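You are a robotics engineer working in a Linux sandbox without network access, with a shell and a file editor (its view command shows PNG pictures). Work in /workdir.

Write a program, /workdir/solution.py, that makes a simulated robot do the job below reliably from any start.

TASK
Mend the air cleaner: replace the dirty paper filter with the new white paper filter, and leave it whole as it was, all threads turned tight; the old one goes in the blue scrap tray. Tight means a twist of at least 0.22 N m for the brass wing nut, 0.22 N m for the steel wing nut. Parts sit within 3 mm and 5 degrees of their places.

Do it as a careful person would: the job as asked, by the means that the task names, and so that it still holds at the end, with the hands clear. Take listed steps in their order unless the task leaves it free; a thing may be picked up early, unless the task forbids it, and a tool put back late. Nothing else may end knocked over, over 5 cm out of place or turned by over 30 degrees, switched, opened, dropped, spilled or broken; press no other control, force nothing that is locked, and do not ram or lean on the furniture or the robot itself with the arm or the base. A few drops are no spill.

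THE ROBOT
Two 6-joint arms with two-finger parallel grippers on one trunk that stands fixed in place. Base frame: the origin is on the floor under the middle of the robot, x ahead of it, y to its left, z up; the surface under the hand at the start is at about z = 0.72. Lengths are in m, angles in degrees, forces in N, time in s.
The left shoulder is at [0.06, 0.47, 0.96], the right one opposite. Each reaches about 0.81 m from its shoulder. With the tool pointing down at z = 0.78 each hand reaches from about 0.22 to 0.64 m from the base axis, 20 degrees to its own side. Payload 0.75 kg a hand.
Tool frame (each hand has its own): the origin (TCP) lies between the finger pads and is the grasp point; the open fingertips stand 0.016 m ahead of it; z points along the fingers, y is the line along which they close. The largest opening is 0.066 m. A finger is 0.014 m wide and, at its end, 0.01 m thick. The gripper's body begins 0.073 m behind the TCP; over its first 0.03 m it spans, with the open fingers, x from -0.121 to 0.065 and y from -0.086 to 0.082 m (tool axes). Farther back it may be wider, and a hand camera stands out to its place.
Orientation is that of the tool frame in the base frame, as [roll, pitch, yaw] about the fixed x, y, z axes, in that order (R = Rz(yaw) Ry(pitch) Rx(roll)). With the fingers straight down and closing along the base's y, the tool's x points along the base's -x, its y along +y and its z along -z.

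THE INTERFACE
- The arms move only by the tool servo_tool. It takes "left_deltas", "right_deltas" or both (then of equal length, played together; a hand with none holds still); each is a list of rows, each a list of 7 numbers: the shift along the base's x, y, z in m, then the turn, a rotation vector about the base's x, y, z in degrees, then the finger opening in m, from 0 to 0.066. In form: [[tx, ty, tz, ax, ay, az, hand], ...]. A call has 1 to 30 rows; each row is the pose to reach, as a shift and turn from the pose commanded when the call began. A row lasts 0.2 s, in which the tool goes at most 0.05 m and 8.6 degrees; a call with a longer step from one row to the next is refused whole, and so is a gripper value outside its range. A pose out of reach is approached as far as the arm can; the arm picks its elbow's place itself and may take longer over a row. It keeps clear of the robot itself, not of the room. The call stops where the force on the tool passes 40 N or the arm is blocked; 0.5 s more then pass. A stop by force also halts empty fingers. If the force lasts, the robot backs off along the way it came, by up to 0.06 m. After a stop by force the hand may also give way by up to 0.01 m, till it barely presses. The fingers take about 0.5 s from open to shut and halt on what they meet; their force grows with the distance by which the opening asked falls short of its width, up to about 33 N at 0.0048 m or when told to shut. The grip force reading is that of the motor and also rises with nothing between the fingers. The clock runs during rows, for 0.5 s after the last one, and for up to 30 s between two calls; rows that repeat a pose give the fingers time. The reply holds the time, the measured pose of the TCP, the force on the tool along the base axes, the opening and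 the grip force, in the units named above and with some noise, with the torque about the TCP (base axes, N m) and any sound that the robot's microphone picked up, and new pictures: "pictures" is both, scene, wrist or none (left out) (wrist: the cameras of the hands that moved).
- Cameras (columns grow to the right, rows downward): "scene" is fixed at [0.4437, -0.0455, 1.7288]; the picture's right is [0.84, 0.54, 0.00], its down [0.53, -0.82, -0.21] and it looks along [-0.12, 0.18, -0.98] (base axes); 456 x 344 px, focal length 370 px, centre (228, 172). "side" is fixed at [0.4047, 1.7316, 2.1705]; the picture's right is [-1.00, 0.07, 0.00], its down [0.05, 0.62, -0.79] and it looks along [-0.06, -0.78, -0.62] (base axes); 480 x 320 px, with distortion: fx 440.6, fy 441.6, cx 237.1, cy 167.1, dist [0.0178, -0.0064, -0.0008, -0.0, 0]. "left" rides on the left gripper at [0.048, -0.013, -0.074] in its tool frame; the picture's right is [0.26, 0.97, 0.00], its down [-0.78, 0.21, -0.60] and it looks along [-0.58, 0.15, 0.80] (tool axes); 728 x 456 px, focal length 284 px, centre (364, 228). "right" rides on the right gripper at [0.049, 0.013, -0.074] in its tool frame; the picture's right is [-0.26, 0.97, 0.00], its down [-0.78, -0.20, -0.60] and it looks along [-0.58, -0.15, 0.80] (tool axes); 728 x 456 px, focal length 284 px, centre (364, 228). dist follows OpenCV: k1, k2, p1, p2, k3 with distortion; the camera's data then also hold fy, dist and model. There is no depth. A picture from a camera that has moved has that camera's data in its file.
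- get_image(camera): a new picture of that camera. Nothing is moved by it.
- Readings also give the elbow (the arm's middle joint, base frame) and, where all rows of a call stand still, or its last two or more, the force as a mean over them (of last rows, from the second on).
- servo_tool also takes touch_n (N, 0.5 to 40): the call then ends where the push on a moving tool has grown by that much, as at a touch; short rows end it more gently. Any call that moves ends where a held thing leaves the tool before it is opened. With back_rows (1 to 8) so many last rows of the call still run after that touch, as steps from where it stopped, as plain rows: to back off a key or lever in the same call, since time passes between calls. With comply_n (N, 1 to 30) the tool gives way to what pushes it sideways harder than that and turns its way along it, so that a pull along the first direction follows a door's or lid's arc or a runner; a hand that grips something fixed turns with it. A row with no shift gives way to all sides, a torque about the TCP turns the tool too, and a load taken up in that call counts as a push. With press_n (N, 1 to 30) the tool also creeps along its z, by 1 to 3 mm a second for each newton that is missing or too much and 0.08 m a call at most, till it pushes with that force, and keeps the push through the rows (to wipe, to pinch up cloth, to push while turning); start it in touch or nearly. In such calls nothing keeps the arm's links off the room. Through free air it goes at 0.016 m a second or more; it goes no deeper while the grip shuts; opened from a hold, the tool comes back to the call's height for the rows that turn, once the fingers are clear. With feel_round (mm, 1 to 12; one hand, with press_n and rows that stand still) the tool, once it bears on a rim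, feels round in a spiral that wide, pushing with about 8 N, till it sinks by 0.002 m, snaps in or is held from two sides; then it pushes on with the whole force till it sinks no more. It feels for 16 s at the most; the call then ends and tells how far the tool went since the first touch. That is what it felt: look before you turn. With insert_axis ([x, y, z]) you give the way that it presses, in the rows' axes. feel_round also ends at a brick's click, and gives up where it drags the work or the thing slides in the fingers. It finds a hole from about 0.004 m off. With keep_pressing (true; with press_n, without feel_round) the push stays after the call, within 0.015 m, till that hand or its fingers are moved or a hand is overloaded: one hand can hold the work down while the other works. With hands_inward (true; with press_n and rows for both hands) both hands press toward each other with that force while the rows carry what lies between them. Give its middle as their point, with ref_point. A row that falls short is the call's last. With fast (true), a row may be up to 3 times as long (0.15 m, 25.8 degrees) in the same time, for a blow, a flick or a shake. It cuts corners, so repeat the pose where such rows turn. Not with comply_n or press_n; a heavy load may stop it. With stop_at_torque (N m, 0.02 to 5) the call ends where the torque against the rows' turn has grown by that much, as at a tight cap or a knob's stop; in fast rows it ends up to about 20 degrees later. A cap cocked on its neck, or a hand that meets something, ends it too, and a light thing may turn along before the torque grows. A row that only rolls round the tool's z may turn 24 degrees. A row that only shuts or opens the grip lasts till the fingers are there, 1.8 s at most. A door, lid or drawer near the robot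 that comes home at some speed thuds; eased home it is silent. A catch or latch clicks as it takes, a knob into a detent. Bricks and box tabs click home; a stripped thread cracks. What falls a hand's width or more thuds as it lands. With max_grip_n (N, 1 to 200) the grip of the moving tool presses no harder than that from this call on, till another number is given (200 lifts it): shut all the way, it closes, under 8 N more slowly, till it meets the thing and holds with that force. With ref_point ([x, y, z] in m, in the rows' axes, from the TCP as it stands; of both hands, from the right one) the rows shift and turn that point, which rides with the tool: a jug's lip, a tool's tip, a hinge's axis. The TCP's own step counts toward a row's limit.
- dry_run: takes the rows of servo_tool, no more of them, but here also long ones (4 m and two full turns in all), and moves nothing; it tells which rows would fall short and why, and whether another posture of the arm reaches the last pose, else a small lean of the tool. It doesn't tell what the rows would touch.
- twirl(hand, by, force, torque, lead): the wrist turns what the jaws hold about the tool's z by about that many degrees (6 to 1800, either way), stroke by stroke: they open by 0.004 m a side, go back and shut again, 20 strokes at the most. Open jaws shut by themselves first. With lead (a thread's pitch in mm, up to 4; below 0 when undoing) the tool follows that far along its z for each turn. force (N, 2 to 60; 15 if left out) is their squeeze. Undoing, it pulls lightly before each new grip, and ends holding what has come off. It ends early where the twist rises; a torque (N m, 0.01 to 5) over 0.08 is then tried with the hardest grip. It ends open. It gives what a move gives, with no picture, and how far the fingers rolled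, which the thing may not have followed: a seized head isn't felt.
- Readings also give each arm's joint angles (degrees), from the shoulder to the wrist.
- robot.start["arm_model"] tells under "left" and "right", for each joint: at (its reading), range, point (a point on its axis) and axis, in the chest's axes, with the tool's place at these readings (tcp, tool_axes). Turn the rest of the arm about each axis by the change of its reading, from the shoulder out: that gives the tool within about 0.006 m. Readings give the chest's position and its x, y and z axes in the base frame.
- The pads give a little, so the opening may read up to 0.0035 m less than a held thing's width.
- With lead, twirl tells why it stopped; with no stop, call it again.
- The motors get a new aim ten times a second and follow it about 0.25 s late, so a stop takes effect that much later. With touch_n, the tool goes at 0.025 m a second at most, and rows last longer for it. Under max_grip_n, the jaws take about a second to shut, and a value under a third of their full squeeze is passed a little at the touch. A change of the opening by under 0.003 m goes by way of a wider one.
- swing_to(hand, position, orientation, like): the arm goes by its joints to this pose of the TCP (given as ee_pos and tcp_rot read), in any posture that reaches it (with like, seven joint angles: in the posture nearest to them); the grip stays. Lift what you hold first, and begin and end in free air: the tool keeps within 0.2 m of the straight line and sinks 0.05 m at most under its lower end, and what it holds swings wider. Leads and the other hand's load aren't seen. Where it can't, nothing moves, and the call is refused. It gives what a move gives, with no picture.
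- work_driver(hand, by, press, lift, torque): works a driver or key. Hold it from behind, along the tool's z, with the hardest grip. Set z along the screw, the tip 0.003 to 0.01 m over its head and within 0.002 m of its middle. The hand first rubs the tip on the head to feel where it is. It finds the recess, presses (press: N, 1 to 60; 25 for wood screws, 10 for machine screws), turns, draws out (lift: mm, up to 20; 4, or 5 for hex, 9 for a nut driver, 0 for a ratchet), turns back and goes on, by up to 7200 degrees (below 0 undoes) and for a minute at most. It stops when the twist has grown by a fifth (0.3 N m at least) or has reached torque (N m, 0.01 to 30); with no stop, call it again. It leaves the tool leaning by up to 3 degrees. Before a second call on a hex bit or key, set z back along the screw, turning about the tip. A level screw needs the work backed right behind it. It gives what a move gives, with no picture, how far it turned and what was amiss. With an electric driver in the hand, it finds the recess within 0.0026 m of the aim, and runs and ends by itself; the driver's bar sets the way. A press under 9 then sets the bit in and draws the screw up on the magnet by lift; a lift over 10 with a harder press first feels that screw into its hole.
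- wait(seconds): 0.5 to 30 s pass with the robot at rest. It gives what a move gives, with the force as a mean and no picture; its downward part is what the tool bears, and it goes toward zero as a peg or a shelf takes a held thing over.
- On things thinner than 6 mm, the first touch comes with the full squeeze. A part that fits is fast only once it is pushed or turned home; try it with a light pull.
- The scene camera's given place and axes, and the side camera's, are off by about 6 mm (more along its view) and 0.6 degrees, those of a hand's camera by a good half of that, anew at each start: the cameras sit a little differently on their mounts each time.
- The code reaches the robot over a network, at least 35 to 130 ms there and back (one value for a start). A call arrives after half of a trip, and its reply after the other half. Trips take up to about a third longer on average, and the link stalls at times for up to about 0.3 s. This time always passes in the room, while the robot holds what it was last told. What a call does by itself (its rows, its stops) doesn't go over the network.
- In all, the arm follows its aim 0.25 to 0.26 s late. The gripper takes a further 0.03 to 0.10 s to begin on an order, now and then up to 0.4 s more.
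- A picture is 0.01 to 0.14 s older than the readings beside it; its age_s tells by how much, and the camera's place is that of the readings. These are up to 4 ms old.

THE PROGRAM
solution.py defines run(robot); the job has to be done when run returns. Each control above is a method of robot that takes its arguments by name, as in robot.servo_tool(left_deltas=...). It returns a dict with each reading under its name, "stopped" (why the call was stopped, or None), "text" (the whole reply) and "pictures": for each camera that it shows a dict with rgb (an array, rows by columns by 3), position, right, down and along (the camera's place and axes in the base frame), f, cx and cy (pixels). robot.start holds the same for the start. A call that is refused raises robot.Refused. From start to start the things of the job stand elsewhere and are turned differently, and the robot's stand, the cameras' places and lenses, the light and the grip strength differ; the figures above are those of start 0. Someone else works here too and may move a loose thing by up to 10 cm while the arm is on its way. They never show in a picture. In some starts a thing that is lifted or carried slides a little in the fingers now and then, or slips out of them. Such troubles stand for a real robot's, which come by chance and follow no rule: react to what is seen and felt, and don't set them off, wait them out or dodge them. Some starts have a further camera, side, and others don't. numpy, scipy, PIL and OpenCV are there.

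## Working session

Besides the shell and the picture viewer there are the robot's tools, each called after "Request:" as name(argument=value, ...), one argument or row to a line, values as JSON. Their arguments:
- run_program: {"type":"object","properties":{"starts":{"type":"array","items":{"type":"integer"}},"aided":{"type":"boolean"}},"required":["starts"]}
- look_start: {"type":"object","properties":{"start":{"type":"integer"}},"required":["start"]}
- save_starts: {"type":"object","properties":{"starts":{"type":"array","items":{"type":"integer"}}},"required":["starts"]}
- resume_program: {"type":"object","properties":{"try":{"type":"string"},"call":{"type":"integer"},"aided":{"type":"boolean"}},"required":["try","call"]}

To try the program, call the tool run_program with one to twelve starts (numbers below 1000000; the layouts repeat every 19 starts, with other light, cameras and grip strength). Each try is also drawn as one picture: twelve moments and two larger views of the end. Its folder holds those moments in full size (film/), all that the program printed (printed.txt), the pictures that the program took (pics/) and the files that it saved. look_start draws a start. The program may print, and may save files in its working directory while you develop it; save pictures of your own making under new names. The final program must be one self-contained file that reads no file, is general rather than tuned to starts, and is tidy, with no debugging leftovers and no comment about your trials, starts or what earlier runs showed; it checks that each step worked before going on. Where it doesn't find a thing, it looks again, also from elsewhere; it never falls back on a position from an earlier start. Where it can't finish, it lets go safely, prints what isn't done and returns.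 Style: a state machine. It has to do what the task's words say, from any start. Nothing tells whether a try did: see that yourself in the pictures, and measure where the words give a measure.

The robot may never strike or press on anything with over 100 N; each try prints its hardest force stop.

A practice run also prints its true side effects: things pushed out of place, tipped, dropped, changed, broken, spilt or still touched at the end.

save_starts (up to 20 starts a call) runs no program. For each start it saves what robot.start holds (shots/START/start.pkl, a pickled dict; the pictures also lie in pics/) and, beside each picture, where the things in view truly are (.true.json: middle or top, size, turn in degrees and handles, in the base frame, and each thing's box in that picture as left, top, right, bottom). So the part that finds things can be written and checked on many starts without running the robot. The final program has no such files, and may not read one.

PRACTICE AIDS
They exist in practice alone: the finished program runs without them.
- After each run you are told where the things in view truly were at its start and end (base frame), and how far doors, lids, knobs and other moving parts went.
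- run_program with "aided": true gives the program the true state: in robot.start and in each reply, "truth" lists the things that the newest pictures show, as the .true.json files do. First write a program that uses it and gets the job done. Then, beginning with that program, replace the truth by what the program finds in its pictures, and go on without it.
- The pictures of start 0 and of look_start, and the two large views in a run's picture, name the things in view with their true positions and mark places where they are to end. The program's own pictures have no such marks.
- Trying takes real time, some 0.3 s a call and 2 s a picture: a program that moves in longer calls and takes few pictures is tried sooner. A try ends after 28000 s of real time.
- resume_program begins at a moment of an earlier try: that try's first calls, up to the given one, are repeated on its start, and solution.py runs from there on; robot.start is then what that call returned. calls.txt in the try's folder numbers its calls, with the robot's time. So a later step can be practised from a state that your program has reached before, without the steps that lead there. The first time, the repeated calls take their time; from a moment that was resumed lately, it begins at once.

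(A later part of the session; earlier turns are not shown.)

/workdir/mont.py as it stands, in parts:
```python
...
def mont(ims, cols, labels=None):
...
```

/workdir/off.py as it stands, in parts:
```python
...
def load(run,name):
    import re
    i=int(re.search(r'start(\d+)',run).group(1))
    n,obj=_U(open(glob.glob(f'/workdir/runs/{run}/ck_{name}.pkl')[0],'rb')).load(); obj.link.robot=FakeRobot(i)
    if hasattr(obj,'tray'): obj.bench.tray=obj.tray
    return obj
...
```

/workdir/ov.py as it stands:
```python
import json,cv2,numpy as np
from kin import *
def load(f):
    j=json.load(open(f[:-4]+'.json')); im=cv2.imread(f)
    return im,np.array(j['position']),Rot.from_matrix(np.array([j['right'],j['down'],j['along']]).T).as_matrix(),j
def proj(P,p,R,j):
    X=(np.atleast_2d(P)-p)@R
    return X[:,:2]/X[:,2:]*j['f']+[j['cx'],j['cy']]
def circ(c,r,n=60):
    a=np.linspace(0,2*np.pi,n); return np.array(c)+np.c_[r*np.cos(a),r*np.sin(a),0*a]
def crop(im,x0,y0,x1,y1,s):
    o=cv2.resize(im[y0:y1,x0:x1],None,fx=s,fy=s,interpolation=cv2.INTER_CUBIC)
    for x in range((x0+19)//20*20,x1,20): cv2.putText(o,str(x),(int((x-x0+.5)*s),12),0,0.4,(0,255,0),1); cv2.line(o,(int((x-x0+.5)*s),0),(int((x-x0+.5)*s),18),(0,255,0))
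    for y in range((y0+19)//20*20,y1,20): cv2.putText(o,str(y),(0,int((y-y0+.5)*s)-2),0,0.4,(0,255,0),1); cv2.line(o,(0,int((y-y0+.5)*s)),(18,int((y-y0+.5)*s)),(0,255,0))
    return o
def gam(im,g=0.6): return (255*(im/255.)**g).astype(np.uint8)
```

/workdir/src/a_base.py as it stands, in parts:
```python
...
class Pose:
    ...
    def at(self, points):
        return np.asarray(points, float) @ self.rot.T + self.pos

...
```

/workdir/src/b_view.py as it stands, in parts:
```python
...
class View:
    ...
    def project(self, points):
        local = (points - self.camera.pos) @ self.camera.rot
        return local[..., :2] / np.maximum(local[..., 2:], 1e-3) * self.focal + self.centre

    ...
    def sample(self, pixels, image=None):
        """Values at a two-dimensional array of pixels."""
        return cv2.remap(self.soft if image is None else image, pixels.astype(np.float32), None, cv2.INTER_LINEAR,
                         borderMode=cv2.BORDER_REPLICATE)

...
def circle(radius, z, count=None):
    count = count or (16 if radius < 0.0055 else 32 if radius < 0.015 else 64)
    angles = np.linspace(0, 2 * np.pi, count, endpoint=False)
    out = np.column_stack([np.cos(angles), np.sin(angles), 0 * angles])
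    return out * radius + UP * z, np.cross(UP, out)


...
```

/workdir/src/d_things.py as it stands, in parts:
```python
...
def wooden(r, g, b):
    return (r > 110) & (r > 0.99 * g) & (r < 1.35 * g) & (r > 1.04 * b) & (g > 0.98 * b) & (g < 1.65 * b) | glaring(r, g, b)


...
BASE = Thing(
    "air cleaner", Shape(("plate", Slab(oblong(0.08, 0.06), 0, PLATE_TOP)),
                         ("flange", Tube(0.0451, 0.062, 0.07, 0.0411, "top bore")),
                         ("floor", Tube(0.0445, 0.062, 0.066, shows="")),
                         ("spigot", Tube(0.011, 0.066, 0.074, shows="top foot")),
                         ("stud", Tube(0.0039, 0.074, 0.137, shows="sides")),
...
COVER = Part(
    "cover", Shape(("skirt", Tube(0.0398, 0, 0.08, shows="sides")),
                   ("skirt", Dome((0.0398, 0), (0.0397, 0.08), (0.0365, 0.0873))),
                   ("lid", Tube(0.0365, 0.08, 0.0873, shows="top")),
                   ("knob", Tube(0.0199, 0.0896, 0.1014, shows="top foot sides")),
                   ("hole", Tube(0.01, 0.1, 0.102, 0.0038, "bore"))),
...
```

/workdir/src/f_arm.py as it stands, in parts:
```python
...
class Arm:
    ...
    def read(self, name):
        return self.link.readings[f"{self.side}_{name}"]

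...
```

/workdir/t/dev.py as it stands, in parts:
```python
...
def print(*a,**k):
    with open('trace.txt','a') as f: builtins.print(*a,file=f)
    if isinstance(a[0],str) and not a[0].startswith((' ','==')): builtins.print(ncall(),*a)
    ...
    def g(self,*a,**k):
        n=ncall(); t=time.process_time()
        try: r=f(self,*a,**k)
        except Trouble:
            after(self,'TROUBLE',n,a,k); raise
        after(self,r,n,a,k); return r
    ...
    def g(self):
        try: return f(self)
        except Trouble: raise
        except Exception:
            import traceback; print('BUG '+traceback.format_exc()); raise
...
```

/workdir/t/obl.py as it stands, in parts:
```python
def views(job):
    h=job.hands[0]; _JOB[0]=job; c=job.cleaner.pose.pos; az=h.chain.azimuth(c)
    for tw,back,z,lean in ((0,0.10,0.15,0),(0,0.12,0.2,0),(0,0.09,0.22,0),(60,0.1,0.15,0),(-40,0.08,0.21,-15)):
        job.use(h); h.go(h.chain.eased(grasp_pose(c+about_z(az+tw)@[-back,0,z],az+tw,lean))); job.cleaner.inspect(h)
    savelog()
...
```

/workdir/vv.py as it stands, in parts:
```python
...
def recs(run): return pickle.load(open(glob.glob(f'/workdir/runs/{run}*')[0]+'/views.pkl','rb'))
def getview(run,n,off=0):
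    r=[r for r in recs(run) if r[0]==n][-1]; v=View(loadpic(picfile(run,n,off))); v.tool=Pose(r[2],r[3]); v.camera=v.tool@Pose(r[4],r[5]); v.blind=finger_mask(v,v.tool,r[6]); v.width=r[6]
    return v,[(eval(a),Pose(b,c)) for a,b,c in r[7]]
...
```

```bash
cd /workdir && sed -n 290,540p src/j_job.py; cat vv.py off.py res.sh mk.sh
```

```text
    def pick_up(self):
        """Takes a part from the bench. The cover will hide the cleaner, so for it the hand first measures the cleaner
        from where it will hold it."""
        hand, part = self.hand, self.part
        if part is COVER and self.plan.leave.spot is None:
            self.use(hand)
            hand.go(grasp_pose(self.on_axis(STUD_TOP + 0.035), self.plan.leave.heading, self.plan.lean))
            self.inspect(hand)
        self.take_hold(self.bench.standing[part], self.see_on_bench)
        way = unit(self.way_off(self.bench.standing.pop(part)) + 0.2 * UP)
        hand.move(hand.pose.shifted(way * 0.03 / way[2]), step=0.01)
        return self.carry_on()

    def let_go(self):
        """Opens the fingers and draws them off upward. Returns where the part was left."""
        hand = self.hand
        pose, hand.part = hand.part and hand.held, None
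        hand.relax()
        hand.grip(self.part.opening)
        hand.move(hand.raised(hand.pose, min(hand.pose.pos[2] + 0.035, 1.0)), step=0.008)
        return pose

    # ------------------------------------------------------------ nuts

    def regrip(self, roll, rise):
        """Takes the nut, which has risen so far from its seat, anew half a turn further back. The hand is kept
        on its axis, and takes it the deeper the more room there is under it."""
        hand, nut = self.hand, self.part
        height = self.cleaner.pose.pos[2] + nut.seat + nut.pad + 0.7 * np.clip(rise, 0, nut.travel)
        middle = hand.chain.forward(hand.command - hand.lag.mean(0)).pos
        shift = 0.3 * (hand.pose.pos - middle) * [1, 1, 0]
        shift[2] = np.clip(0.5 * (height - hand.pose.at(PAD)[2]), -0.0015, 0.0015)
        rows = [(1.04 * roll * share, 0, nut.opening) for share in np.linspace(0, 1, 10)]
        hand.spin(rows + [(roll, 1, nut.opening)] * 2 + [(roll, 1, 0)], shift, max_grip_n=nut.squeeze)
        self.correct_grip()

    def turn_to(self, roll, pace, torque):
        """Turns the held nut till the last joint is at an angle. Returns whether a stop on torque ended that."""
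        change = roll - self.hand.command[ROLL]
        shares = np.linspace(0, 1, int(abs(change) / pace) + 2)[1:]
        return self.hand.spin([(change * share, 0, 0) for share in shares], stop_at_torque=torque)

    def unscrew(self):
        """Turns a nut off its thread, slowly at first and wherever it runs stiffly."""
        hand, nut = self.hand, self.part
        rises = np.arange(min(self.height - nut.seat, nut.travel), nut.travel + 1.6 * nut.pitch, nut.pitch / 2)
        for stroke, rise in enumerate(rises):
            if stroke:
                self.regrip(180, rise)
            end = 0 if rise == rises[-1] else -90
            if (stroke < 2 or self.turn_to(end, 22, 0.25)) and self.turn_to(end, 8, 0.8):
                raise Trouble(f"the {nut.name} jams")
        hand.hold = hand.pose.inverse() @ self.cleaner.pose @ Pose(UP * (nut.seat + nut.travel))
        hand.hold.pos[:2] = 0
        return State.LIFT_OFF

    def tighten(self):
        """Runs the held nut down its thread and turns it tight."""
        hand, nut = self.hand, self.part
        rise, friction = min(self.height - nut.seat, nut.travel), []
        for _ in range(int(2 * nut.travel / nut.pitch) + 8):
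            stopped = self.turn_to(90, 9, 0.1)
            idle = float(np.clip(np.median(friction or [0.1]), 0.03, 0.2))
            if (stopped or hand.twist > idle + 0.12) and self.creep(idle):
                break
            friction.append(hand.twist)
            if hand.command[ROLL] > 70:
                rise -= nut.pitch / 2
                self.regrip(-180, rise)
        else:
            raise Trouble(f"the {nut.name} does not come tight")
        hand.grip(nut.opening)
        self.let_go()
        return State.CHECK

    def creep(self, idle):
        """Turns on in small steps till the twist is high enough. Returns False if the nut still runs freely."""
        hand, free = self.hand, 0
        while free < 3 and hand.command[ROLL] < 165:
            missing = idle + TIGHT_TWIST - hand.twist
            if missing < 0:
                return True
            free = free + 1 if hand.twist < idle + 0.05 else 0
            hand.spin([(min(0.8 + 7 * missing, 3.5), 0, 0)] * 2)
        return False

    # ------------------------------------------------------------ along the stud

    def on_axis(self, height, offset=(0, 0)):
        """The point for the held part's origin at a height on the cleaner."""
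        filter_on = self.part is SLEEVE and (self.cleaner.parts.get(OLD_FILTER) or self.cleaner.parts.get(NEW_FILTER))
        middle = filter_on.pos[:2] if filter_on else np.zeros(2)
        return self.cleaner.pose.at([*(middle + offset), height])

    @property
    def height(self):
        """How high the held part's origin is on the cleaner."""
        return self.hand.held.pos[2] - self.cleaner.pose.pos[2]

    def slide_to(self, height, step=0.007):
        return self.hand.slide(self.hand.carrying(self.on_axis(height), self.hand.pose.rot), step)

    def pass_gate(self, gate):
        """Takes the held part up or down through a gate, feeling round it if need be. Returns whether it got through."""
        hand, way = self.hand, np.sign(gate.beyond)
        round_about = 1.3 * gate.play * circle(1.0, 0, 6)[0][[0, 2, 4, 1, 3, 5], :2]
        for offset in np.vstack([np.zeros((3, 2)), round_about]):
            hand.move(hand.carrying(self.on_axis(gate.height - way * 0.0045, offset), hand.pose.rot), step=0.005)
            self.cleaner.inspect(hand, 0.006)
            point = hand.hold.at(UP * gate.mouth)
            hand.trim(point, self.on_axis(gate.height + gate.mouth, offset), min(0.0005, 0.35 * gate.play))
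            hand.dip(point, gate.height + gate.beyond - self.height)
            if way * (self.height - gate.height - gate.through) > 0:
                return True
        return False

    def lift_off(self):
        """Lifts the held part off the stud."""
        hand, part = self.hand, self.part
        if self.plan.take.slanting:
            hand.move(hand.carrying(self.on_axis(self.height + 0.012), hand.pose.rot), step=0.002, learn=False)
        self.cleaner.inspect(hand, 0.006)
        caught = part is SLEEVE and self.height < SLEEVE_EXIT.height + 0.002 and not self.pass_gate(SLEEVE_EXIT)
        if caught or not self.slide_to(STUD_TOP + 0.012):
            raise Trouble(f"the {part.name} does not come off")
        return self.carry_on()

    def put_on(self):
        """Takes the held part down the stud to its seat, or a nut to the start of its thread."""
        hand, part, plan = self.hand, self.part, self.plan
        rot = grasp_pose(np.zeros(3), plan.leave.heading, plan.lean).rot
        if part.is_round:
            aside = unit(rot[:, 1] * [1, 1, 0]) * 0.11
            aside *= np.sign(aside @ (hand.chain.shoulder - self.cleaner.pose.pos))
            hand.go(hand.chain.eased(hand.carrying(self.on_axis(STUD_TOP + 0.025) + aside, rot)))
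            known, sag = self.cleaner.pose, hand.sag
            self.inspect(hand)
            if part is COVER and np.linalg.norm(self.cleaner.pose.pos - known.pos) < 0.02:
                self.cleaner.pose, hand.sag = known, sag
        hand.go(hand.chain.eased(hand.carrying(self.on_axis(STUD_TOP + 0.025), rot), 0.595))
        if part.is_round:
            self.cleaner.inspect(hand, 0.008)
        else:
            self.inspect(hand)
        hand.move(hand.carrying(self.on_axis(STUD_TOP + 0.01), rot), step=0.01)
        rest = part.seat + part.travel
        for gate in part.gates:
            for height in (0.155, 0.125, gate.height + 0.008):
                if gate.height + 0.007 < height < min(self.height - 0.003, STUD_TOP):
                    if not self.slide_to(height):
                        raise Trouble(f"the {part.name} meets something on the cleaner")
                    self.cleaner.inspect(hand, 0.008)
            if not self.pass_gate(gate) and self.height > rest + 0.006:
                raise Trouble(f"the {part.name} does not pass along the stud")
        if part is not SLEEVE and (self.height < rest + 0.012 or self.slide_to(rest + 0.01)):
            self.slide_to(rest - 0.007, 0.004)
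        if self.height > rest + (0.0045 if part.pitch else 0.006):
            raise Trouble(f"the {part.name} does not go down to its seat")
        if part.pitch:
            hand.relax()
            return State.TIGHTEN
        self.let_go()
        return State.CHECK

    def check(self):
        """Sees that the part just fitted sits where it belongs. A round part's height shows best from the side."""
        hand, foot = next(hand for hand in self.hands if not hand.resting), self.cleaner.pose.pos
        if self.part.is_round:
            heading = hand.chain.azimuth(foot) + (0, 30, -30)[self.troubles[self.part] % 3]
            hand.go(hand.chain.eased(grasp_pose(foot + about_z(heading) @ [-0.09, 0, 0.22], heading, 0)))
        if not (self.cleaner.bears(hand, self.part) and self.cleaner.seats(self.part)):
            raise Trouble(f"the {self.part.name} is not on its seat")
        self.finished.add(self.part)
        return State.CHOOSE

    # ------------------------------------------------------------ on the bench

    def set_down(self):
        """Puts the held part on its spot, the dirty filter in the tray."""
        hand, part, spot, axis = self.hand, self.part, self.plan.leave.spot, self.plan.leave.axis
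        scrap = part is OLD_FILTER and np.linalg.norm(spot - self.bench.tray.pos) < 0.025
        rot = grasp_pose(np.zeros(3), self.plan.leave.heading, self.plan.lean, axis=axis).rot
        hand.go(hand.carrying(spot + UP * 0.055, rot, axis))
        view = hand.look()
        hand.see_hold(view)
        if scrap:
            tray = find_tray(view.behind(part.shape, hand.held), self.bench.tray, 0.03)
            if tray is None:
                raise Trouble("the tray is not where it was")
            spot = spot + (tray.pos - self.bench.tray.pos) * [1, 1, 0]
        hand.move(hand.carrying(spot + UP * 0.04, rot, axis))
        if not hand.slide(hand.carrying(spot + UP * 0.012, rot, axis), 0.01):
            raise Trouble(f"something is in the way of the {part.name}")
        if hand.slide(hand.carrying(spot - UP * 0.02, rot, axis), 0.003):
            raise Trouble(f"nothing bears the {part.name}")
        self.bench.standing[part] = Pose(self.let_go().pos, tilt_onto(UP, axis))
        if abs(self.plan.lean) > STEEP:
            return State.SURVEY
        pose = self.see_on_bench()
        if scrap:
            if hand.look().behind(part.shape, pose).share(pose.at(circle(0.036, 0.002)[0]), NO_SHIFT, blue)[0] < 0.7:
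                raise Trouble(f"the {part.name} is not in the tray")
            self.finished.add(part)
        return State.CHOOSE

    # ------------------------------------------------------------ trouble and the end

    def recover(self):
        """Gets the hand out of trouble. A part that it still holds is tried again or put down; else all is looked
        at anew."""
        hand = self.plan and self.hand
        if hand and hand.has_part:
            on_stud = np.linalg.norm((hand.held.pos - self.cleaner.pose.pos)[:2]) < 0.015 and self.height < STUD_TOP
            if self.failed is State.PUT_ON and (not on_stud or self.slide_to(STUD_TOP + 0.012)):
                return State.PUT_ON if self.troubles[self.part] % 2 else self.find_other_spot()
            if not on_stud:
                return self.find_other_spot()
            if self.part.is_round:
                self.slide_to(self.part.seat - 0.007)
        if hand and not hand.resting:
            self.let_go()
        return State.SURVEY

    def find_other_spot(self):
        if self.plan.leave.spot is not None:
            self.bench.shun(self.plan.leave.spot)
        for kept_free in (self.kept_free(), NO_POINTS):
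            spots = self.bench.spots(self.part, self.cleaner.pose, kept_free)
            if leave := self.planner.at_bench(self.hand, self.plan.lean, self.part, spots):
                self.plan.leave = leave
                return State.SET_DOWN
        raise Trouble(f"there is no room for the {self.part.name}")

    def leave(self):
        """Puts down whatever is still held, takes the hands away and tells what isn't done."""
        for hand in self.hands:
            with suppress(Exception):
                if not (hand.has_part and hand.slide(hand.pose.shifted(UP * (BENCH_Z - 0.02 - hand.held.pos[2])), 0.008)):
                    hand.part = None
                    hand.grip(WIDE)
                    hand.rest()
        missing = [part.name for part in (OLD_FILTER, *FITTING_ORDER) if part not in self.finished]
        print("not done: " + ", ".join(missing) if missing else "the air cleaner is mended")
        return State.END


def run(robot):
    job = Job(robot)
    while job.state is not State.END:
        job.step()
# vv.py run calls(comma) cols box scale : overlay of recorded fits
exec(open('/workdir/off.py').read())
import json
from mont import mont
from ov import gam
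def picfile(run,n,off=0):
    d=glob.glob(f'/workdir/runs/{run}*')[0]; L=pickle.load(open(d+'/log.pkl','rb'))
    off=min(int(f.split('ck_')[1].split('_')[0]) for f in glob.glob(d+'/ck_*'))
    k=sum(1 for e in L[:n-off] if e[0]=='get_image')
    fs=[f for f in sorted(glob.glob(d+'/pics/*.png'),key=lambda f:int(os.path.basename(f).split('_')[0])) if not os.path.basename(f).startswith('000')]
    return fs[k-1]
def loadpic(f):
    j=json.load(open(f[:-4]+'.json')); j['rgb']=cv2.imread(f)[:,:,::-1].copy(); return j
def recs(run): return pickle.load(open(glob.glob(f'/workdir/runs/{run}*')[0]+'/views.pkl','rb'))
def getview(run,n,off=0):
    r=[r for r in recs(run) if r[0]==n][-1]; v=View(loadpic(picfile(run,n,off))); v.tool=Pose(r[2],r[3]); v.camera=v.tool@Pose(r[4],r[5]); v.blind=finger_mask(v,v.tool,r[6]); v.width=r[6]
    return v,[(eval(a),Pose(b,c)) for a,b,c in r[7]]
def draw(view,items,box=None,sc=2,g=0.6,dots=True):
    im=gam(view.rgb[:,:,::-1],g).copy()
    x0,y0,x1,y1=box or (0,0,im.shape[1],im.shape[0])
    im=cv2.resize(im[y0:y1,x0:x1],None,fx=sc,fy=sc,interpolation=cv2.INTER_CUBIC)
    for i,((t,pose),col) in enumerate(zip(items,[(0,0,255),(0,255,0),(255,0,255),(255,255,0),(0,128,255)]*3)):
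        v=view
        for k,(t2,p2) in enumerate(items):
            if k!=i: v=v.behind(t2.shape,p2)
        P,_=trace(v,t.shape,pose); U=view.project(P)
        for u in U[view.clear(U)]:
            if dots: cv2.circle(im,(int((u[0]-x0+.5)*sc*16-8),int((u[1]-y0+.5)*sc*16-8)),16,col,-1,cv2.LINE_AA,4)
    return im
if __name__=='__main__':
    run=sys.argv[1]; ns=list(map(int,sys.argv[2].split(','))); cols=int(sys.argv[3])
    box=list(map(int,sys.argv[4].split(','))) if len(sys.argv)>4 and sys.argv[4]!='-' else None; sc=float(sys.argv[5]) if len(sys.argv)>5 else 1
    off=int(sys.argv[6]) if len(sys.argv)>6 else 0
    cv2.imwrite('/workdir/tmp/a.png',mont([draw(*getview(run,n,off),box,sc) for n in ns],cols,[str(n) for n in ns]))
# offline environment: src + harness
import glob,sys
exec(''.join(open(f).read() for f in sorted(glob.glob('/workdir/src/*.py'))))
exec(open('/workdir/devh.py').read())
class FakeRobot:
    Refused=RuntimeError
    def __init__(s,i): s.start=pickle.load(open(f'/workdir/shots/{i%19}/start.pkl','rb'))
def load(run,name):
    import re
    i=int(re.search(r'start(\d+)',run).group(1))
    n,obj=_U(open(glob.glob(f'/workdir/runs/{run}/ck_{name}.pkl')[0],'rb')).load(); obj.link.robot=FakeRobot(i)
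    if hasattr(obj,'tray'): obj.bench.tray=obj.tray
    return obj
def bench_pic(job,sc=2,marks=()):
    b=job.bench; im=np.zeros((*b.bare.shape,3),np.uint8)
    im[b.heights>0.03]=(200,100,0); im[b.heights>0.05]=(90,90,90); im[b.heights>0.2]=(0,0,200); im[b.bare]=(120,200,230); im[b.bare&(b.heights>0)]=(80,150,170)
    im=cv2.resize(im,None,fx=sc,fy=sc,interpolation=cv2.INTER_NEAREST)
    def px(p): return (int((p[1]-b.YS[0])/b.CELL*sc+sc/2),int((p[0]-b.XS[0])/b.CELL*sc+sc/2))
    cv2.circle(im,px(job.cleaner.pose.pos),int(0.045/b.CELL*sc),(255,255,255),1)
    cv2.polylines(im,[np.array([px(p) for p in b.tray.at(np.c_[oblong(.064,.054),np.zeros(4)])])],True,(0,255,0),1)
    for p,P in b.standing.items(): cv2.circle(im,px(P.pos),int(p.radius/b.CELL*sc),(0,128,255),1)
    for p,r,c in marks: cv2.circle(im,px(p),max(1,int(r/b.CELL*sc)),c,-1 if r<0.004 else 1)
    return im[::-1,::-1].copy()
#!/bin/bash
# res.sh run ckname [stop-expression] : build a resuming solution
cd /workdir; st=${1##*_}
cat > /tmp/res_tail.py <<EOT
def run(robot):
    import glob
    job=restore(robot,'$1','$2')
    if not hasattr(job,'first_scene'):
        job.first_scene=View(pickle.load(open(glob.glob('/workdir/runs/*_$st/ref.pkl')[0],'rb'))); job.first_scene.camera=job.first_scene.camera.shifted(job.scene_shift)
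        job.bench.reckon_heights(job.cleaner.pose)
    part=job.part
    ${4:-pass}
    while job.state is not State.END and not (${3:-False}): job.step()
EOT
./mk.sh t/dev.py /tmp/res_tail.py
#!/bin/bash
# usage: mk.sh tail.py
cd /workdir; cat src/*.py devh.py "$@" > solution.py; python3 -m py_compile solution.py && echo built
```

```bash
cd /workdir && ls runs | tail -20 && cat > t/expo.py <<'E'
exec(open('/workdir/vv.py').read().split("if __name__")[0])
for n in (236,255,257,271,375,264):
    v,it=getview('041_start39',n)
    print(n,[(t.name,np.round(p.pos,3)) for t,p in it], 'median',np.median(v.rgb.reshape(-1,3),0))
    for t,p in it:
        if t is COVER:
            px=v.sample(v.project(p.at(circle(0.029,0.088,16)[0]))[None])[0]
            print(np.round(px).astype(int).tolist())
E
python3 t/expo.py; cat devh.py t/dev.py
```

```text
037_start42
038_start42
038_start53
039_start57
039_start58
039_start63
039_start66
039_start70
039_start71
039_start72
039_start74
040_start79
040_start83
040_start84
040_start87
040_start89
040_start90
040_start92
040_start94
041_start39
236 [] median [206. 190. 193.]
255 [('cover', array([0.409, 0.258, 0.719]))] median [225. 215. 211.]
[[171, 168, 168], [162, 159, 161], [161, 159, 161], [174, 172, 173], [162, 159, 161], [156, 153, 154], [151, 148, 150], [148, 145, 146], [148, 145, 146], [158, 156, 156], [161, 157, 160], [160, 155, 159], [159, 156, 157], [161, 157, 159], [166, 163, 164], [166, 163, 164]]
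257 [('cover', array([0.424, 0.246, 0.719]))] median [232. 221. 217.]
[[181, 178, 179], [191, 187, 189], [175, 172, 173], [175, 172, 173], [171, 169, 170], [167, 163, 167], [167, 163, 166], [165, 161, 162], [169, 166, 167], [168, 165, 167], [175, 172, 173], [171, 168, 169], [165, 164, 165], [184, 181, 183], [176, 171, 175], [184, 181, 183]]
271 [] median [212. 194. 202.]
375 [] median [254. 253. 249.]
264 [('cover', array([0.418, 0.244, 0.722]))] median [180. 166. 147.]
[[132, 131, 131], [131, 130, 132], [136, 135, 136], [132, 132, 134], [140, 139, 141], [126, 125, 126], [129, 129, 130], [127, 126, 128], [124, 125, 126], [117, 117, 119], [119, 117, 121], [118, 118, 120], [129, 129, 130], [131, 131, 132], [132, 132, 133], [128, 127, 128]]


# ======== development harness
import pickle, time, os
np.set_printoptions(precision=4,suppress=True,linewidth=200,legacy='1.25')
LOG=[]; CALL0=[0]
_call=Link.call
def _logged(self,name,**k):
    try: o=_call(self,name,**k)
    except Trouble:
        LOG.append((name,k,None)); raise
    LOG.append((name,k,{a:b for a,b in o.items() if a!='pictures'})); return o
Link.call=_logged
def ncall(): return CALL0[0]+len(LOG)
def extra(o): return ' | '.join(l for l in o['text'].split('\n') if not l.startswith(('left_','right_','time_s','chest','left joints','right joints')))
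def show(a,tag=''):
    print(ncall(),tag,a.read('ee_pos'),a.read('tcp_rot'),'F',a.read('contact_force'),'M',a.read('moment'),'w',a.read('width'),a.read('gripper_force'),'j7',a.read('joint angles')[6],extra(a.link.readings))
def perr(P,G): return np.round((P.pos-G.pos)*1000,1),np.round(np.degrees(turn_vector(P.rot@G.rot.T)),1)
def savelog(): pickle.dump(LOG,open('log.pkl','wb'))
Link.__getstate__=lambda s:{'readings':{k:v for k,v in s.readings.items() if k!='pictures'}}
_G=globals()
def _named(o):
    for n,v in _G.items():
        if v is o and not n.startswith('_'): return n
class _P(pickle.Pickler):
    def persistent_id(s,o):
        if isinstance(o,Enum): return 'State.'+o.name
        if isinstance(o,Thing) or (callable(o) and getattr(o,'__module__','')==_G['__name__'] and hasattr(o,'__name__')): return _named(o)
class _U(pickle.Unpickler):
    def persistent_load(s,n): return eval(n,_G)
def ckpt(name,obj):
    with open(f'ck_{name}.pkl','wb') as f: _P(f).dump((ncall(),obj))
def restore(robot,run,name):
    import glob
    n,obj=_U(open(glob.glob(f'/workdir/runs/{run}*/ck_{name}.pkl')[0],'rb')).load(); CALL0[0]=n
    L=obj['L'] if isinstance(obj,dict) else obj.link
    if hasattr(obj,'tray'): obj.bench.tray=obj.tray
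    L.robot=robot; return obj
def truth(L,name):
    for t in L.readings.get('truth',[]):
        if name in t['name']: return t
def ptruth(L,*names):
    for n in names:
        t=truth(L,n)
        if t: print('     truth',t['name'],t.get('centre'),'yaw',t.get('yaw'),'tilt',t.get('tilt'),t.get('size'),t.get('foot_top_z'))
Planner.failures=Counter()
Job.detours=Counter(); Stop.axis=UP
# ---- tracing
_T0=time.time(); _JOB=[None]
import builtins
def print(*a,**k):
    with open('trace.txt','a') as f: builtins.print(*a,file=f)
    if isinstance(a[0],str) and not a[0].startswith((' ','==')): builtins.print(ncall(),*a)
def _mm(v): return np.round(np.asarray(v)*1000,1)
TN={'steel wing nut':'steel','brass wing nut':'brass','cover':'cover','foam sleeve':'foam','dirty filter':'dirty','new filter':'white'}
def tline(L,names=None):
    b=truth(L,'cleaner base'); out=[]
    for k,n in TN.items():
        t=truth(L,n)
        if t and (names is None or k in names):
            c=np.array(t['centre']); rel=b is not None and np.linalg.norm(c[:2]-b['centre'][:2])<0.03
            out.append(f"{n}{'@' if rel else ' '}{np.round((c[:2]-(b['centre'][:2] if rel else 0))*1000).astype(int)} z{round((t['foot_top_z'][0]-0.72)*1000)} t{t.get('tilt')}"+(f" y{t.get('yaw')}" if 'nut' in k else ''))
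    if b and 'truth' in L.readings: out.append(f"base {b['centre'][:2]} y{b['yaw']}")
    return ' | '.join(out)
def _wrap(cls,name,after):
    f=getattr(cls,name)
    def g(self,*a,**k):
        n=ncall(); t=time.process_time()
        try: r=f(self,*a,**k)
        except Trouble:
            after(self,'TROUBLE',n,a,k); raise
        after(self,r,n,a,k); return r
    setattr(cls,name,g)
_fit=fit; _SUP=[]
def fit(*a,**k):
    r=_fit(*a,**k); _SUP.append(round(r[1],2)); return r
def _sups():
    s=list(_SUP); _SUP.clear(); return ' '.join(map(str,s if len(s)<12 else s[:4]+['..',len(s),'..']+s[-5:]))
_look=Hand.look; _VIEWS=[]
def _look2(self):
    v=_look(self); self._n=ncall(); return v
Hand.look=_look2
def _seth(self,view):
    n=len(_SUP); _sh0(self,view); best=max(_SUP[n:]); _SUP[n:]=[f'H{best}/{len(_SUP)-n}']
_sh0=Hand.see_hold; Hand.see_hold=_seth
def _sep(self,*a):
    n=len(_SUP); r=_sp0(self,*a); best=max(_SUP[n:]); _SUP[n:]=[f'{a[2].name[0]}{best}'+('' if r else '!')]; return r
_sp0=Cleaner.see_part; Cleaner.see_part=_sep
def _rec(h,items): 
    _VIEWS.append((h._n,h.side,h.pose.pos,h.pose.rot,h.mount.pos,h.mount.rot,h.read('width'),items)); pickle.dump(_VIEWS,open('views.pkl','wb'))
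def _it(t,P): return (_named(t),P.pos,P.rot)
def _insp(c,r,n,a,k):
    h=a[0]
    print(f" {ncall()} inspect {'ok' if isinstance(r,View) else r} site {_mm(c.pose.pos)} y{c.pose.yaw:.1f} sag {np.degrees(h.sag).round(1)}",' '.join(f"{p.name[:5]}{_mm(c.parts[p].pos)}" for p in c.showing),
      (f"HELD {_mm((c.pose.inverse()@h.held).pos)} tilt {_mm(c.pose.rot.T@h.held.axis*0.0573)[:2]} hold {_mm(h.hold.pos)}" if h.part else ''),_sups())
    if 'truth' in h.link.readings: print('        T',tline(h.link))
    _rec(h,[_it(BASE,c.pose)]+[_it(p,c.place_of(p)) for p in c.showing]+([_it(h.part,h.held)] if h.part else []))
_wrap(Cleaner,'inspect',_insp)
def _sob(j,r,n,a,k):
    print(f" {ncall()} bench {r if r=='TROUBLE' else (_mm(r.pos),round(r.yaw))}",'' if r=='TROUBLE' or not r.tilted else r.axis.round(2),_sups(),'T',tline(j.link,[j.part.name])); _rec(j.hand,[] if r=='TROUBLE' else [_it(j.part,r)])
_wrap(Job,'see_on_bench',_sob)
def _sh(h,r,n,a,k):
    if r=='TROUBLE' or not a[0].screen.pieces:
        print(f" {ncall()} hold {r or ''} {_mm(h.hold.pos)} ax {np.degrees(h.hold.axis[:2]).round(1)} w {h.read('width')}",_sups(),'T',tline(h.link,[h.part.name])); _rec(h,[_it(h.part,h.held)])
_wrap(Hand,'see_hold',_sh)
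_wrap(Arm,'trim',lambda s,r,n,a,k: print(f" {ncall()} trim {ncall()-n} rounds left {_mm(s.steps_to(a[0],a[1])[1])}"))
_wrap(Arm,'slide',lambda s,r,n,a,k: print(f" {ncall()} slide {r} off {_mm(s.pose.pos-a[0].pos)} F {s.read('contact_force')}"+(f" h {_JOB[0].height*1000:.1f}" if s.part else '')))
_wrap(Arm,'dip',lambda s,r,n,a,k: print(f" {ncall()} dip F {s.read('contact_force')} h {_JOB[0].height*1000:.1f} at {_mm((_JOB[0].cleaner.pose.inverse()@s.pose).at(a[0]))}"))
_wrap(Arm,'grip',lambda s,r,n,a,k: print(f" {ncall()} grip {a} w {s.read('width')} f {s.read('gripper_force')}"))
_wrap(Job,'turn_to',lambda j,r,n,a,k: print(f" {ncall()} turn {r} roll {j.hand.angles[5]:.1f} tw {j.hand.twist:.2f} w {j.hand.read('width')} at {_mm(j.hand.pose.pos-j.cleaner.pose.pos)} F {j.hand.read('contact_force')}"))
def _cr(j,r,n,a,k): print(f" {ncall()} creep {r} idle {a[0]:.2f}",[(round(-o[j.hand.side+'_joint angles'][6]*j.hand.outward,1),o[j.hand.side+'_moment'][2]) for _,_,o in LOG[n-CALL0[0]:] if o])
_wrap(Job,'creep',_cr)
_wrap(Cleaner,'bears',lambda s,r,n,a,k: print(f' {ncall()} bears {a[1].name} {r}',_mm(s.parts[a[1]].pos-UP*a[1].seat) if r is True else '',_sups()))
_wrap(Job,'search',lambda s,r,n,a,k: print(f' {ncall()} search {a[0].name}',r if r=='TROUBLE' else (_mm(r.pos),r.axis.round(2),round(r.yaw)),_sups(),'T',tline(s.link,[a[0].name])))
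_lf=loose_fits
def loose_fits(v,part,point,reach):
    h=next(h for h in _JOB[0].hands if not h.resting); _SUP.clear(); R=[]
    for r in _lf(v,part,point,reach):
        R.append(r)
        if r[1]>0.86: break
    r,s=best_of(R); print(f' {ncall()} loose {h.side} at {_mm(point)}',r and (_mm(r.pos),r.axis.round(2)),_sups()); _rec(h,[_it(part,r)] if r else []); return R
def _sc(c,r,n,a,k):
    m=len(_SUP); P=c.parts[a[2]]; print(f' {ncall()} crooked {a[2].name} {r} {_mm(P.pos)} ax {P.axis.round(2)}',_sups())
_wrap(Cleaner,'see_crooked',_sc)
def _tb(name):
    f=getattr(Job,name)
    def g(self):
        try: return f(self)
        except Trouble: raise
        except Exception:
            import traceback; print('BUG '+traceback.format_exc()); raise
    setattr(Job,name,g)
for _s in State:
    if _s is not State.END: _tb(_s.name.lower())
_step=Job.step
def _step2(self):
    _JOB[0]=self; tag=f"{ncall()}_{self.state.name}"
    print(f"== {ncall()} {self.state.name} {self.part.name if self.part else ''} sim {self.link.readings['time_s']:.0f} real {time.time()-_T0:.0f}",flush=True)
    if self.first_scene: self.first_scene._slopes={}
    if self.state not in (State.LEAVE,): ckpt(tag,self)
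    was=self.state; _step(self)
    if was is State.CHOOSE and self.plan: p=self.plan; print('   plan',p.hand.side,'lean',p.lean,'take',round(wrap(p.take.heading)),p.take.spot,'slanting'*p.take.slanting,'leave',round(wrap(p.leave.heading)),p.leave.spot)
    savelog()
Job.step=_step2
_ft=find_tray
def find_tray(*a):
    r=_ft(*a); print(f' {ncall()} tray',_mm(a[1].pos),r and _mm(r.pos)); return r
def resume(robot,run,name,stop=None):
    job=restore(robot,run,name)
    while job.state is not State.END and not (stop and stop(job)): job.step()
```

Request:
save_starts(
  starts=[39,114,115,116,117,118,119,120,121,122,123,124,125,126,127,128,129,130,131,132],
)

```text
shots/39: start.pkl, pics/000_scene.true.json, pics/000_right.true.json, pics/000_left.true.json, pics/000_side.true.json
shots/114: start.pkl, pics/000_scene.true.json, pics/000_right.true.json, pics/000_left.true.json, pics/000_side.true.json
shots/115: start.pkl, pics/000_scene.true.json, pics/000_right.true.json, pics/000_left.true.json, pics/000_side.true.json
shots/116: start.pkl, pics/000_scene.true.json, pics/000_right.true.json, pics/000_left.true.json, pics/000_side.true.json
shots/117: start.pkl, pics/000_scene.true.json, pics/000_right.true.json, pics/000_left.true.json, pics/000_side.true.json
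shots/118: start.pkl, pics/000_scene.true.json, pics/000_right.true.json, pics/000_left.true.json, pics/000_side.true.json
shots/119: start.pkl, pics/000_scene.true.json, pics/000_right.true.json, pics/000_left.true.json, pics/000_side.true.json
shots/120: start.pkl, pics/000_scene.true.json, pics/000_right.true.json, pics/000_left.true.json, pics/000_side.true.json
shots/121: start.pkl, pics/000_scene.true.json, pics/000_right.true.json, pics/000_left.true.json, pics/000_side.true.json
shots/122: start.pkl, pics/000_scene.true.json, pics/000_right.true.json, pics/000_left.true.json, pics/000_side.true.json
shots/123: start.pkl, pics/000_scene.true.json, pics/000_right.true.json, pics/000_left.true.json, pics/000_side.true.json
shots/124: start.pkl, pics/000_scene.true.json, pics/000_right.true.json, pics/000_left.true.json, pics/000_side.true.json
shots/125: start.pkl, pics/000_scene.true.json, pics/000_right.true.json, pics/000_left.true.json, pics/000_side.true.json
shots/126: start.pkl, pics/000_scene.true.json, pics/000_right.true.json, pics/000_left.true.json, pics/000_side.true.json
shots/127: start.pkl, pics/000_scene.true.json, pics/000_right.true.json, pics/000_left.true.json, pics/000_side.true.json
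shots/128: start.pkl, pics/000_scene.true.json, pics/000_right.true.json, pics/000_left.true.json, pics/000_side.true.json
shots/129: start.pkl, pics/000_scene.true.json, pics/000_right.true.json, pics/000_left.true.json, pics/000_side.true.json
shots/130: start.pkl, pics/000_scene.true.json, pics/000_right.true.json, pics/000_left.true.json, pics/000_side.true.json
shots/131: start.pkl, pics/000_scene.true.json, pics/000_right.true.json, pics/000_left.true.json, pics/000_side.true.json
shots/132: start.pkl, pics/000_scene.true.json, pics/000_right.true.json, pics/000_left.true.json, pics/000_side.true.json
```

```bash
cd /workdir && ls shots/39 shots/39/pics && python3 -c "
import json;print(json.dumps(json.load(open('shots/39/pics/000_left.true.json')))[:1500])"
```

```text
shots/39:
pics
start.pkl

shots/39/pics:
000_left.json
000_left.png
000_left.true.json
000_right.json
000_right.png
000_right.true.json
000_scene.json
000_scene.png
000_scene.true.json
000_side.json
000_side.png
000_side.true.json
{"time_s": 0.0, "things": [{"name": "white paper filter", "centre": [0.279, 0.331, 0.75], "size": [0.058, 0.058, 0.06], "yaw": -74.0, "tilt": 0, "foot_top_z": [0.72, 0.78], "box": [373, 17, 411, 65]}, {"name": "air cleaner cover", "centre": [0.255, 0.15, 0.837], "size": [0.081, 0.081, 0.102], "yaw": -90.0, "tilt": 0, "foot_top_z": [0.786, 0.888], "box": [202, 0, 288, 27]}, {"name": "steel wing nut", "centre": [0.255, 0.15, 0.897], "size": [0.037, 0.015, 0.018], "yaw": -90.0, "tilt": 0, "foot_top_z": [0.888, 0.906]}, {"name": "scrap", "top": [0.25, -0.05, 0.724], "size": [0.124, 0.104], "yaw": -90.0}, {"name": "blue scrap tray", "centre": [0.25, -0.05, 0.735], "size": [0.13, 0.11, 0.03], "yaw": -90.0, "tilt": 0, "foot_top_z": [0.72, 0.75]}, {"name": "air cleaner base", "centre":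 [0.255, 0.15, 0.81], "size": [0.16, 0.12, 0.181], "yaw": -90.0, "tilt": 0, "foot_top_z": [0.72, 0.901], "box": [210, 0, 328, 48]}, {"name": "torch", "centre": [0.495, -0.18, 0.742], "size": [0.167, 0.044, 0.044], "yaw": -90.0, "tilt": 0, "foot_top_z": [0.72, 0.764], "handles": [[0.494, -0.157, 0.738]], "box": [0, 70, 122, 117]}]}
```

```bash
cd /workdir && cat > t/expo2.py <<'E'
exec(open('/workdir/off.py').read())
from mont import mont
R=[]
for d in glob.glob('shots/*'):
    s=pickle.load(open(d+'/start.pkl','rb'))
    for c in ('left','right','scene'):
        im=s['pictures'][c]['rgb'][:,:,:3].astype(float); r,g,b=np.moveaxis(im,-1,0)
        w=wooden(r,g,b)
        R.append((np.median(g[w]) if w.any() else 0,np.median(im[w],0),(im.min(2)>250).mean(),d,c,np.mean(im),im))
for c in (('left','right'),('scene',)):
    Q=sorted([r for r in R if r[4] in c],key=lambda r:r[0])
    print(c,len(Q),np.percentile([q[0] for q in Q],[0,5,25,50,75,95,100]))
    for q in Q[:3]+Q[-6:]: print(q[:6])
    if len(c)==2: cv2.imwrite('tmp/a.png',mont([cv2.resize(q[6][:,:,::-1].astype(np.uint8),None,fx=.7,fy=.7) for q in Q[:3]+Q[-6:]],3,[q[3]+q[4] for q in Q[:3]+Q[-6:]]))
print([q[:6] for q in R if q[3]=='shots/39'])
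E
python3 t/expo2.py
```

```text
('left', 'right') 116 [138.   157.5  177.75 187.5  199.25 221.25 254.  ]
(138.0, array([155., 138., 120.]), 0.003533473105841527, 'shots/1', 'right', 99.94826107737292)
(146.0, array([160., 146., 130.]), 0.005374011952959321, 'shots/96', 'right', 104.50158348595849)
(152.0, array([170., 152., 132.]), 0.0, 'shots/120', 'right', 93.33386952959322)
(222.0, array([242., 222., 195.]), 0.006657268170426065, 'shots/0', 'left', 134.45042996112076)
(226.0, array([243., 226., 197.]), 0.0018676498939656835, 'shots/123', 'left', 137.95187889595783)
(231.0, array([248., 231., 200.]), 0.011949946982841719, 'shots/16', 'left', 142.53368698187776)
(234.0, array([247., 234., 206.]), 0.008413461538461538, 'shots/5', 'left', 149.51763724214382)
(240.0, array([254., 240., 213.]), 0.02377638808559861, 'shots/95', 'left', 146.9066606821541)
(254.0, array([255., 254., 254.]), 0.3904412473491421, 'shots/39', 'left', 183.75606283336546)
('scene',) 58 [149.   176.85 187.   196.   206.75 224.3  227.  ]
(149.0, array([160., 149., 134.]), 0.0, 'shots/11', 'scene', 88.6498941758466)
(167.0, array([178., 167., 148.]), 0.0, 'shots/121', 'scene', 98.45237700598395)
(176.0, array([187., 176., 156.]), 0.0, 'shots/113', 'scene', 116.78666658166735)
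(220.0, array([238., 220., 196.]), 0.0032703488372093025, 'shots/125', 'scene', 141.6530072759418)
(223.0, array([246., 223., 198.]), 0.008261933904528763, 'shots/122', 'scene', 136.0235745614035)
(224.0, array([243., 224., 198.]), 0.007452315381476948, 'shots/95', 'scene', 136.4826686386509)
(226.0, array([246., 226., 196.]), 0.013553141574867401, 'shots/16', 'scene', 145.8764959880321)
(227.0, array([250., 227., 193.]), 0.010556915544675643, 'shots/5', 'scene', 148.6327689378485)
(227.0, array([241., 227., 201.]), 0.00021674826601387188, 'shots/97', 'scene', 151.98837421800624)
[(254.0, array([255., 254., 254.]), 0.3904412473491421, 'shots/39', 'left', 183.75606283336546), (217.0, array([241., 217., 187.]), 0.004997469635627531, 'shots/39', 'right', 137.3638744296639), (185.0, array([199., 185., 168.]), 0.0, 'shots/39', 'scene', 112.97014823881409)]
```

View /workdir/tmp/a.png

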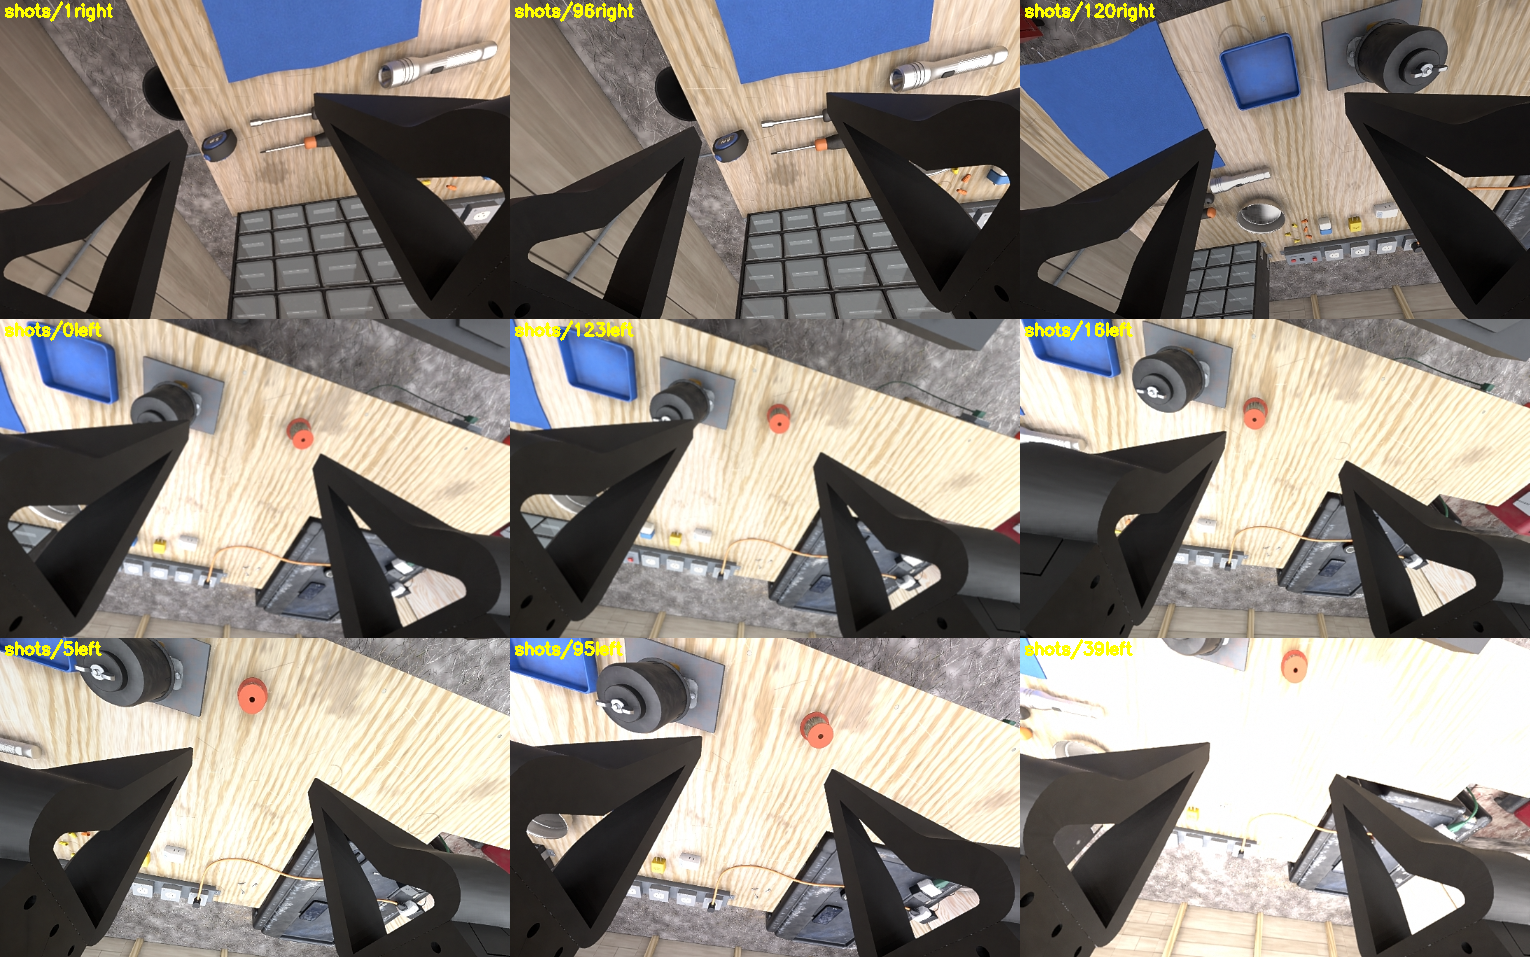

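```bash
cd /workdir && cat > t/expo.py <<'E'
exec(open('/workdir/vv.py').read().split("if __name__")[0])
s=pickle.load(open('shots/39/start.pkl','rb')); im=s['pictures']['left']['rgb']
print(im[46:60:3,380:405:4,:3].tolist())
for r in recs('041_start39'):
    if r[1]!='left': continue
    v,it=getview('041_start39',r[0])
    for t,p in it:
        if t in (COVER,BASE): continue
        rad,z,col,least=t.paints[0]
        px=v.sample(v.project(p.at(circle(rad,z,16)[0]))[None])[0]
        print(r[0],t.name,np.median(px,0).round(),col.__name__,col(*px.T).mean())
E
python3 t/expo.py | awk 'NR<3 || NR%3==0' | head -50; python3 vv.py 041_start39 $(python3 -c "
import pickle,glob
R=pickle.load(open('runs/041_start39/views.pkl','rb'));L=[r[0] for r in R if r[1]=='left'];print(','.join(map(str,L[:12:2]+L[-4::2])))") 3 - 0.7
```

```text
[[[255, 202, 156], [255, 200, 153], [255, 200, 153], [68, 26, 12], [175, 105, 77], [255, 199, 152], [255, 198, 151]], [[254, 197, 151], [255, 197, 151], [255, 195, 150], [194, 117, 87], [255, 194, 155], [255, 198, 152], [253, 197, 150]], [[255, 195, 150], [255, 198, 151], [255, 198, 150], [255, 196, 150], [255, 196, 151], [255, 199, 153], [255, 198, 152]], [[255, 197, 151], [255, 196, 151], [255, 199, 152], [254, 197, 151], [255, 199, 153], [255, 199, 153], [253, 200, 153]], [[246, 208, 164], [255, 197, 150], [255, 197, 150], [254, 198, 151], [255, 197, 151], [254, 198, 152], [238, 203, 163]]]
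162 dirty filter [187. 133. 119.] rusty 0.75
162 brass wing nut [254. 252. 145.] yellow 0.75
163 brass wing nut [254. 254. 155.] yellow 0.6875
178 foam sleeve [254. 255. 117.] yellow 1.0
193 dirty filter [176. 131. 116.] rusty 0.75
195 dirty filter [171. 122. 109.] rusty 0.875
203 dirty filter [140. 102.  91.] rusty 0.8125
208 dirty filter [65. 49. 44.] rusty 0.8125
210 dirty filter [57. 44. 40.] rusty 0.8125
221 dirty filter [157. 112. 100.] rusty 0.75
223 dirty filter [138. 100.  88.] rusty 0.75
231 dirty filter [177. 129. 109.] rusty 0.625
234 dirty filter [194. 137. 122.] rusty 0.875
249 dirty filter [180. 131. 114.] rusty 0.8125
269 dirty filter [171. 121. 109.] rusty 0.875
284 dirty filter [215. 154. 137.] rusty 0.75
303 dirty filter [187. 136. 123.] rusty 0.75
318 dirty filter [255. 255. 252.] rusty 0.25
320 dirty filter [200. 143. 125.] rusty 0.8125
339 dirty filter [202. 146. 134.] rusty 0.75
354 dirty filter [206. 148. 132.] rusty 0.8125
373 dirty filter [173. 126. 116.] rusty 0.6875
388 dirty filter [191. 135. 121.] rusty 0.75
407 dirty filter [181. 130. 119.] rusty 0.75
422 dirty filter [216. 156. 138.] rusty 0.8125
442 dirty filter [169. 121. 109.] rusty 0.875
457 dirty filter [196. 140. 125.] rusty 0.8125
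477 dirty filter [175. 125. 110.] rusty 0.875
492 dirty filter [187. 133. 119.] rusty 0.8125
511 dirty filter [184. 133. 121.] rusty 0.75
```

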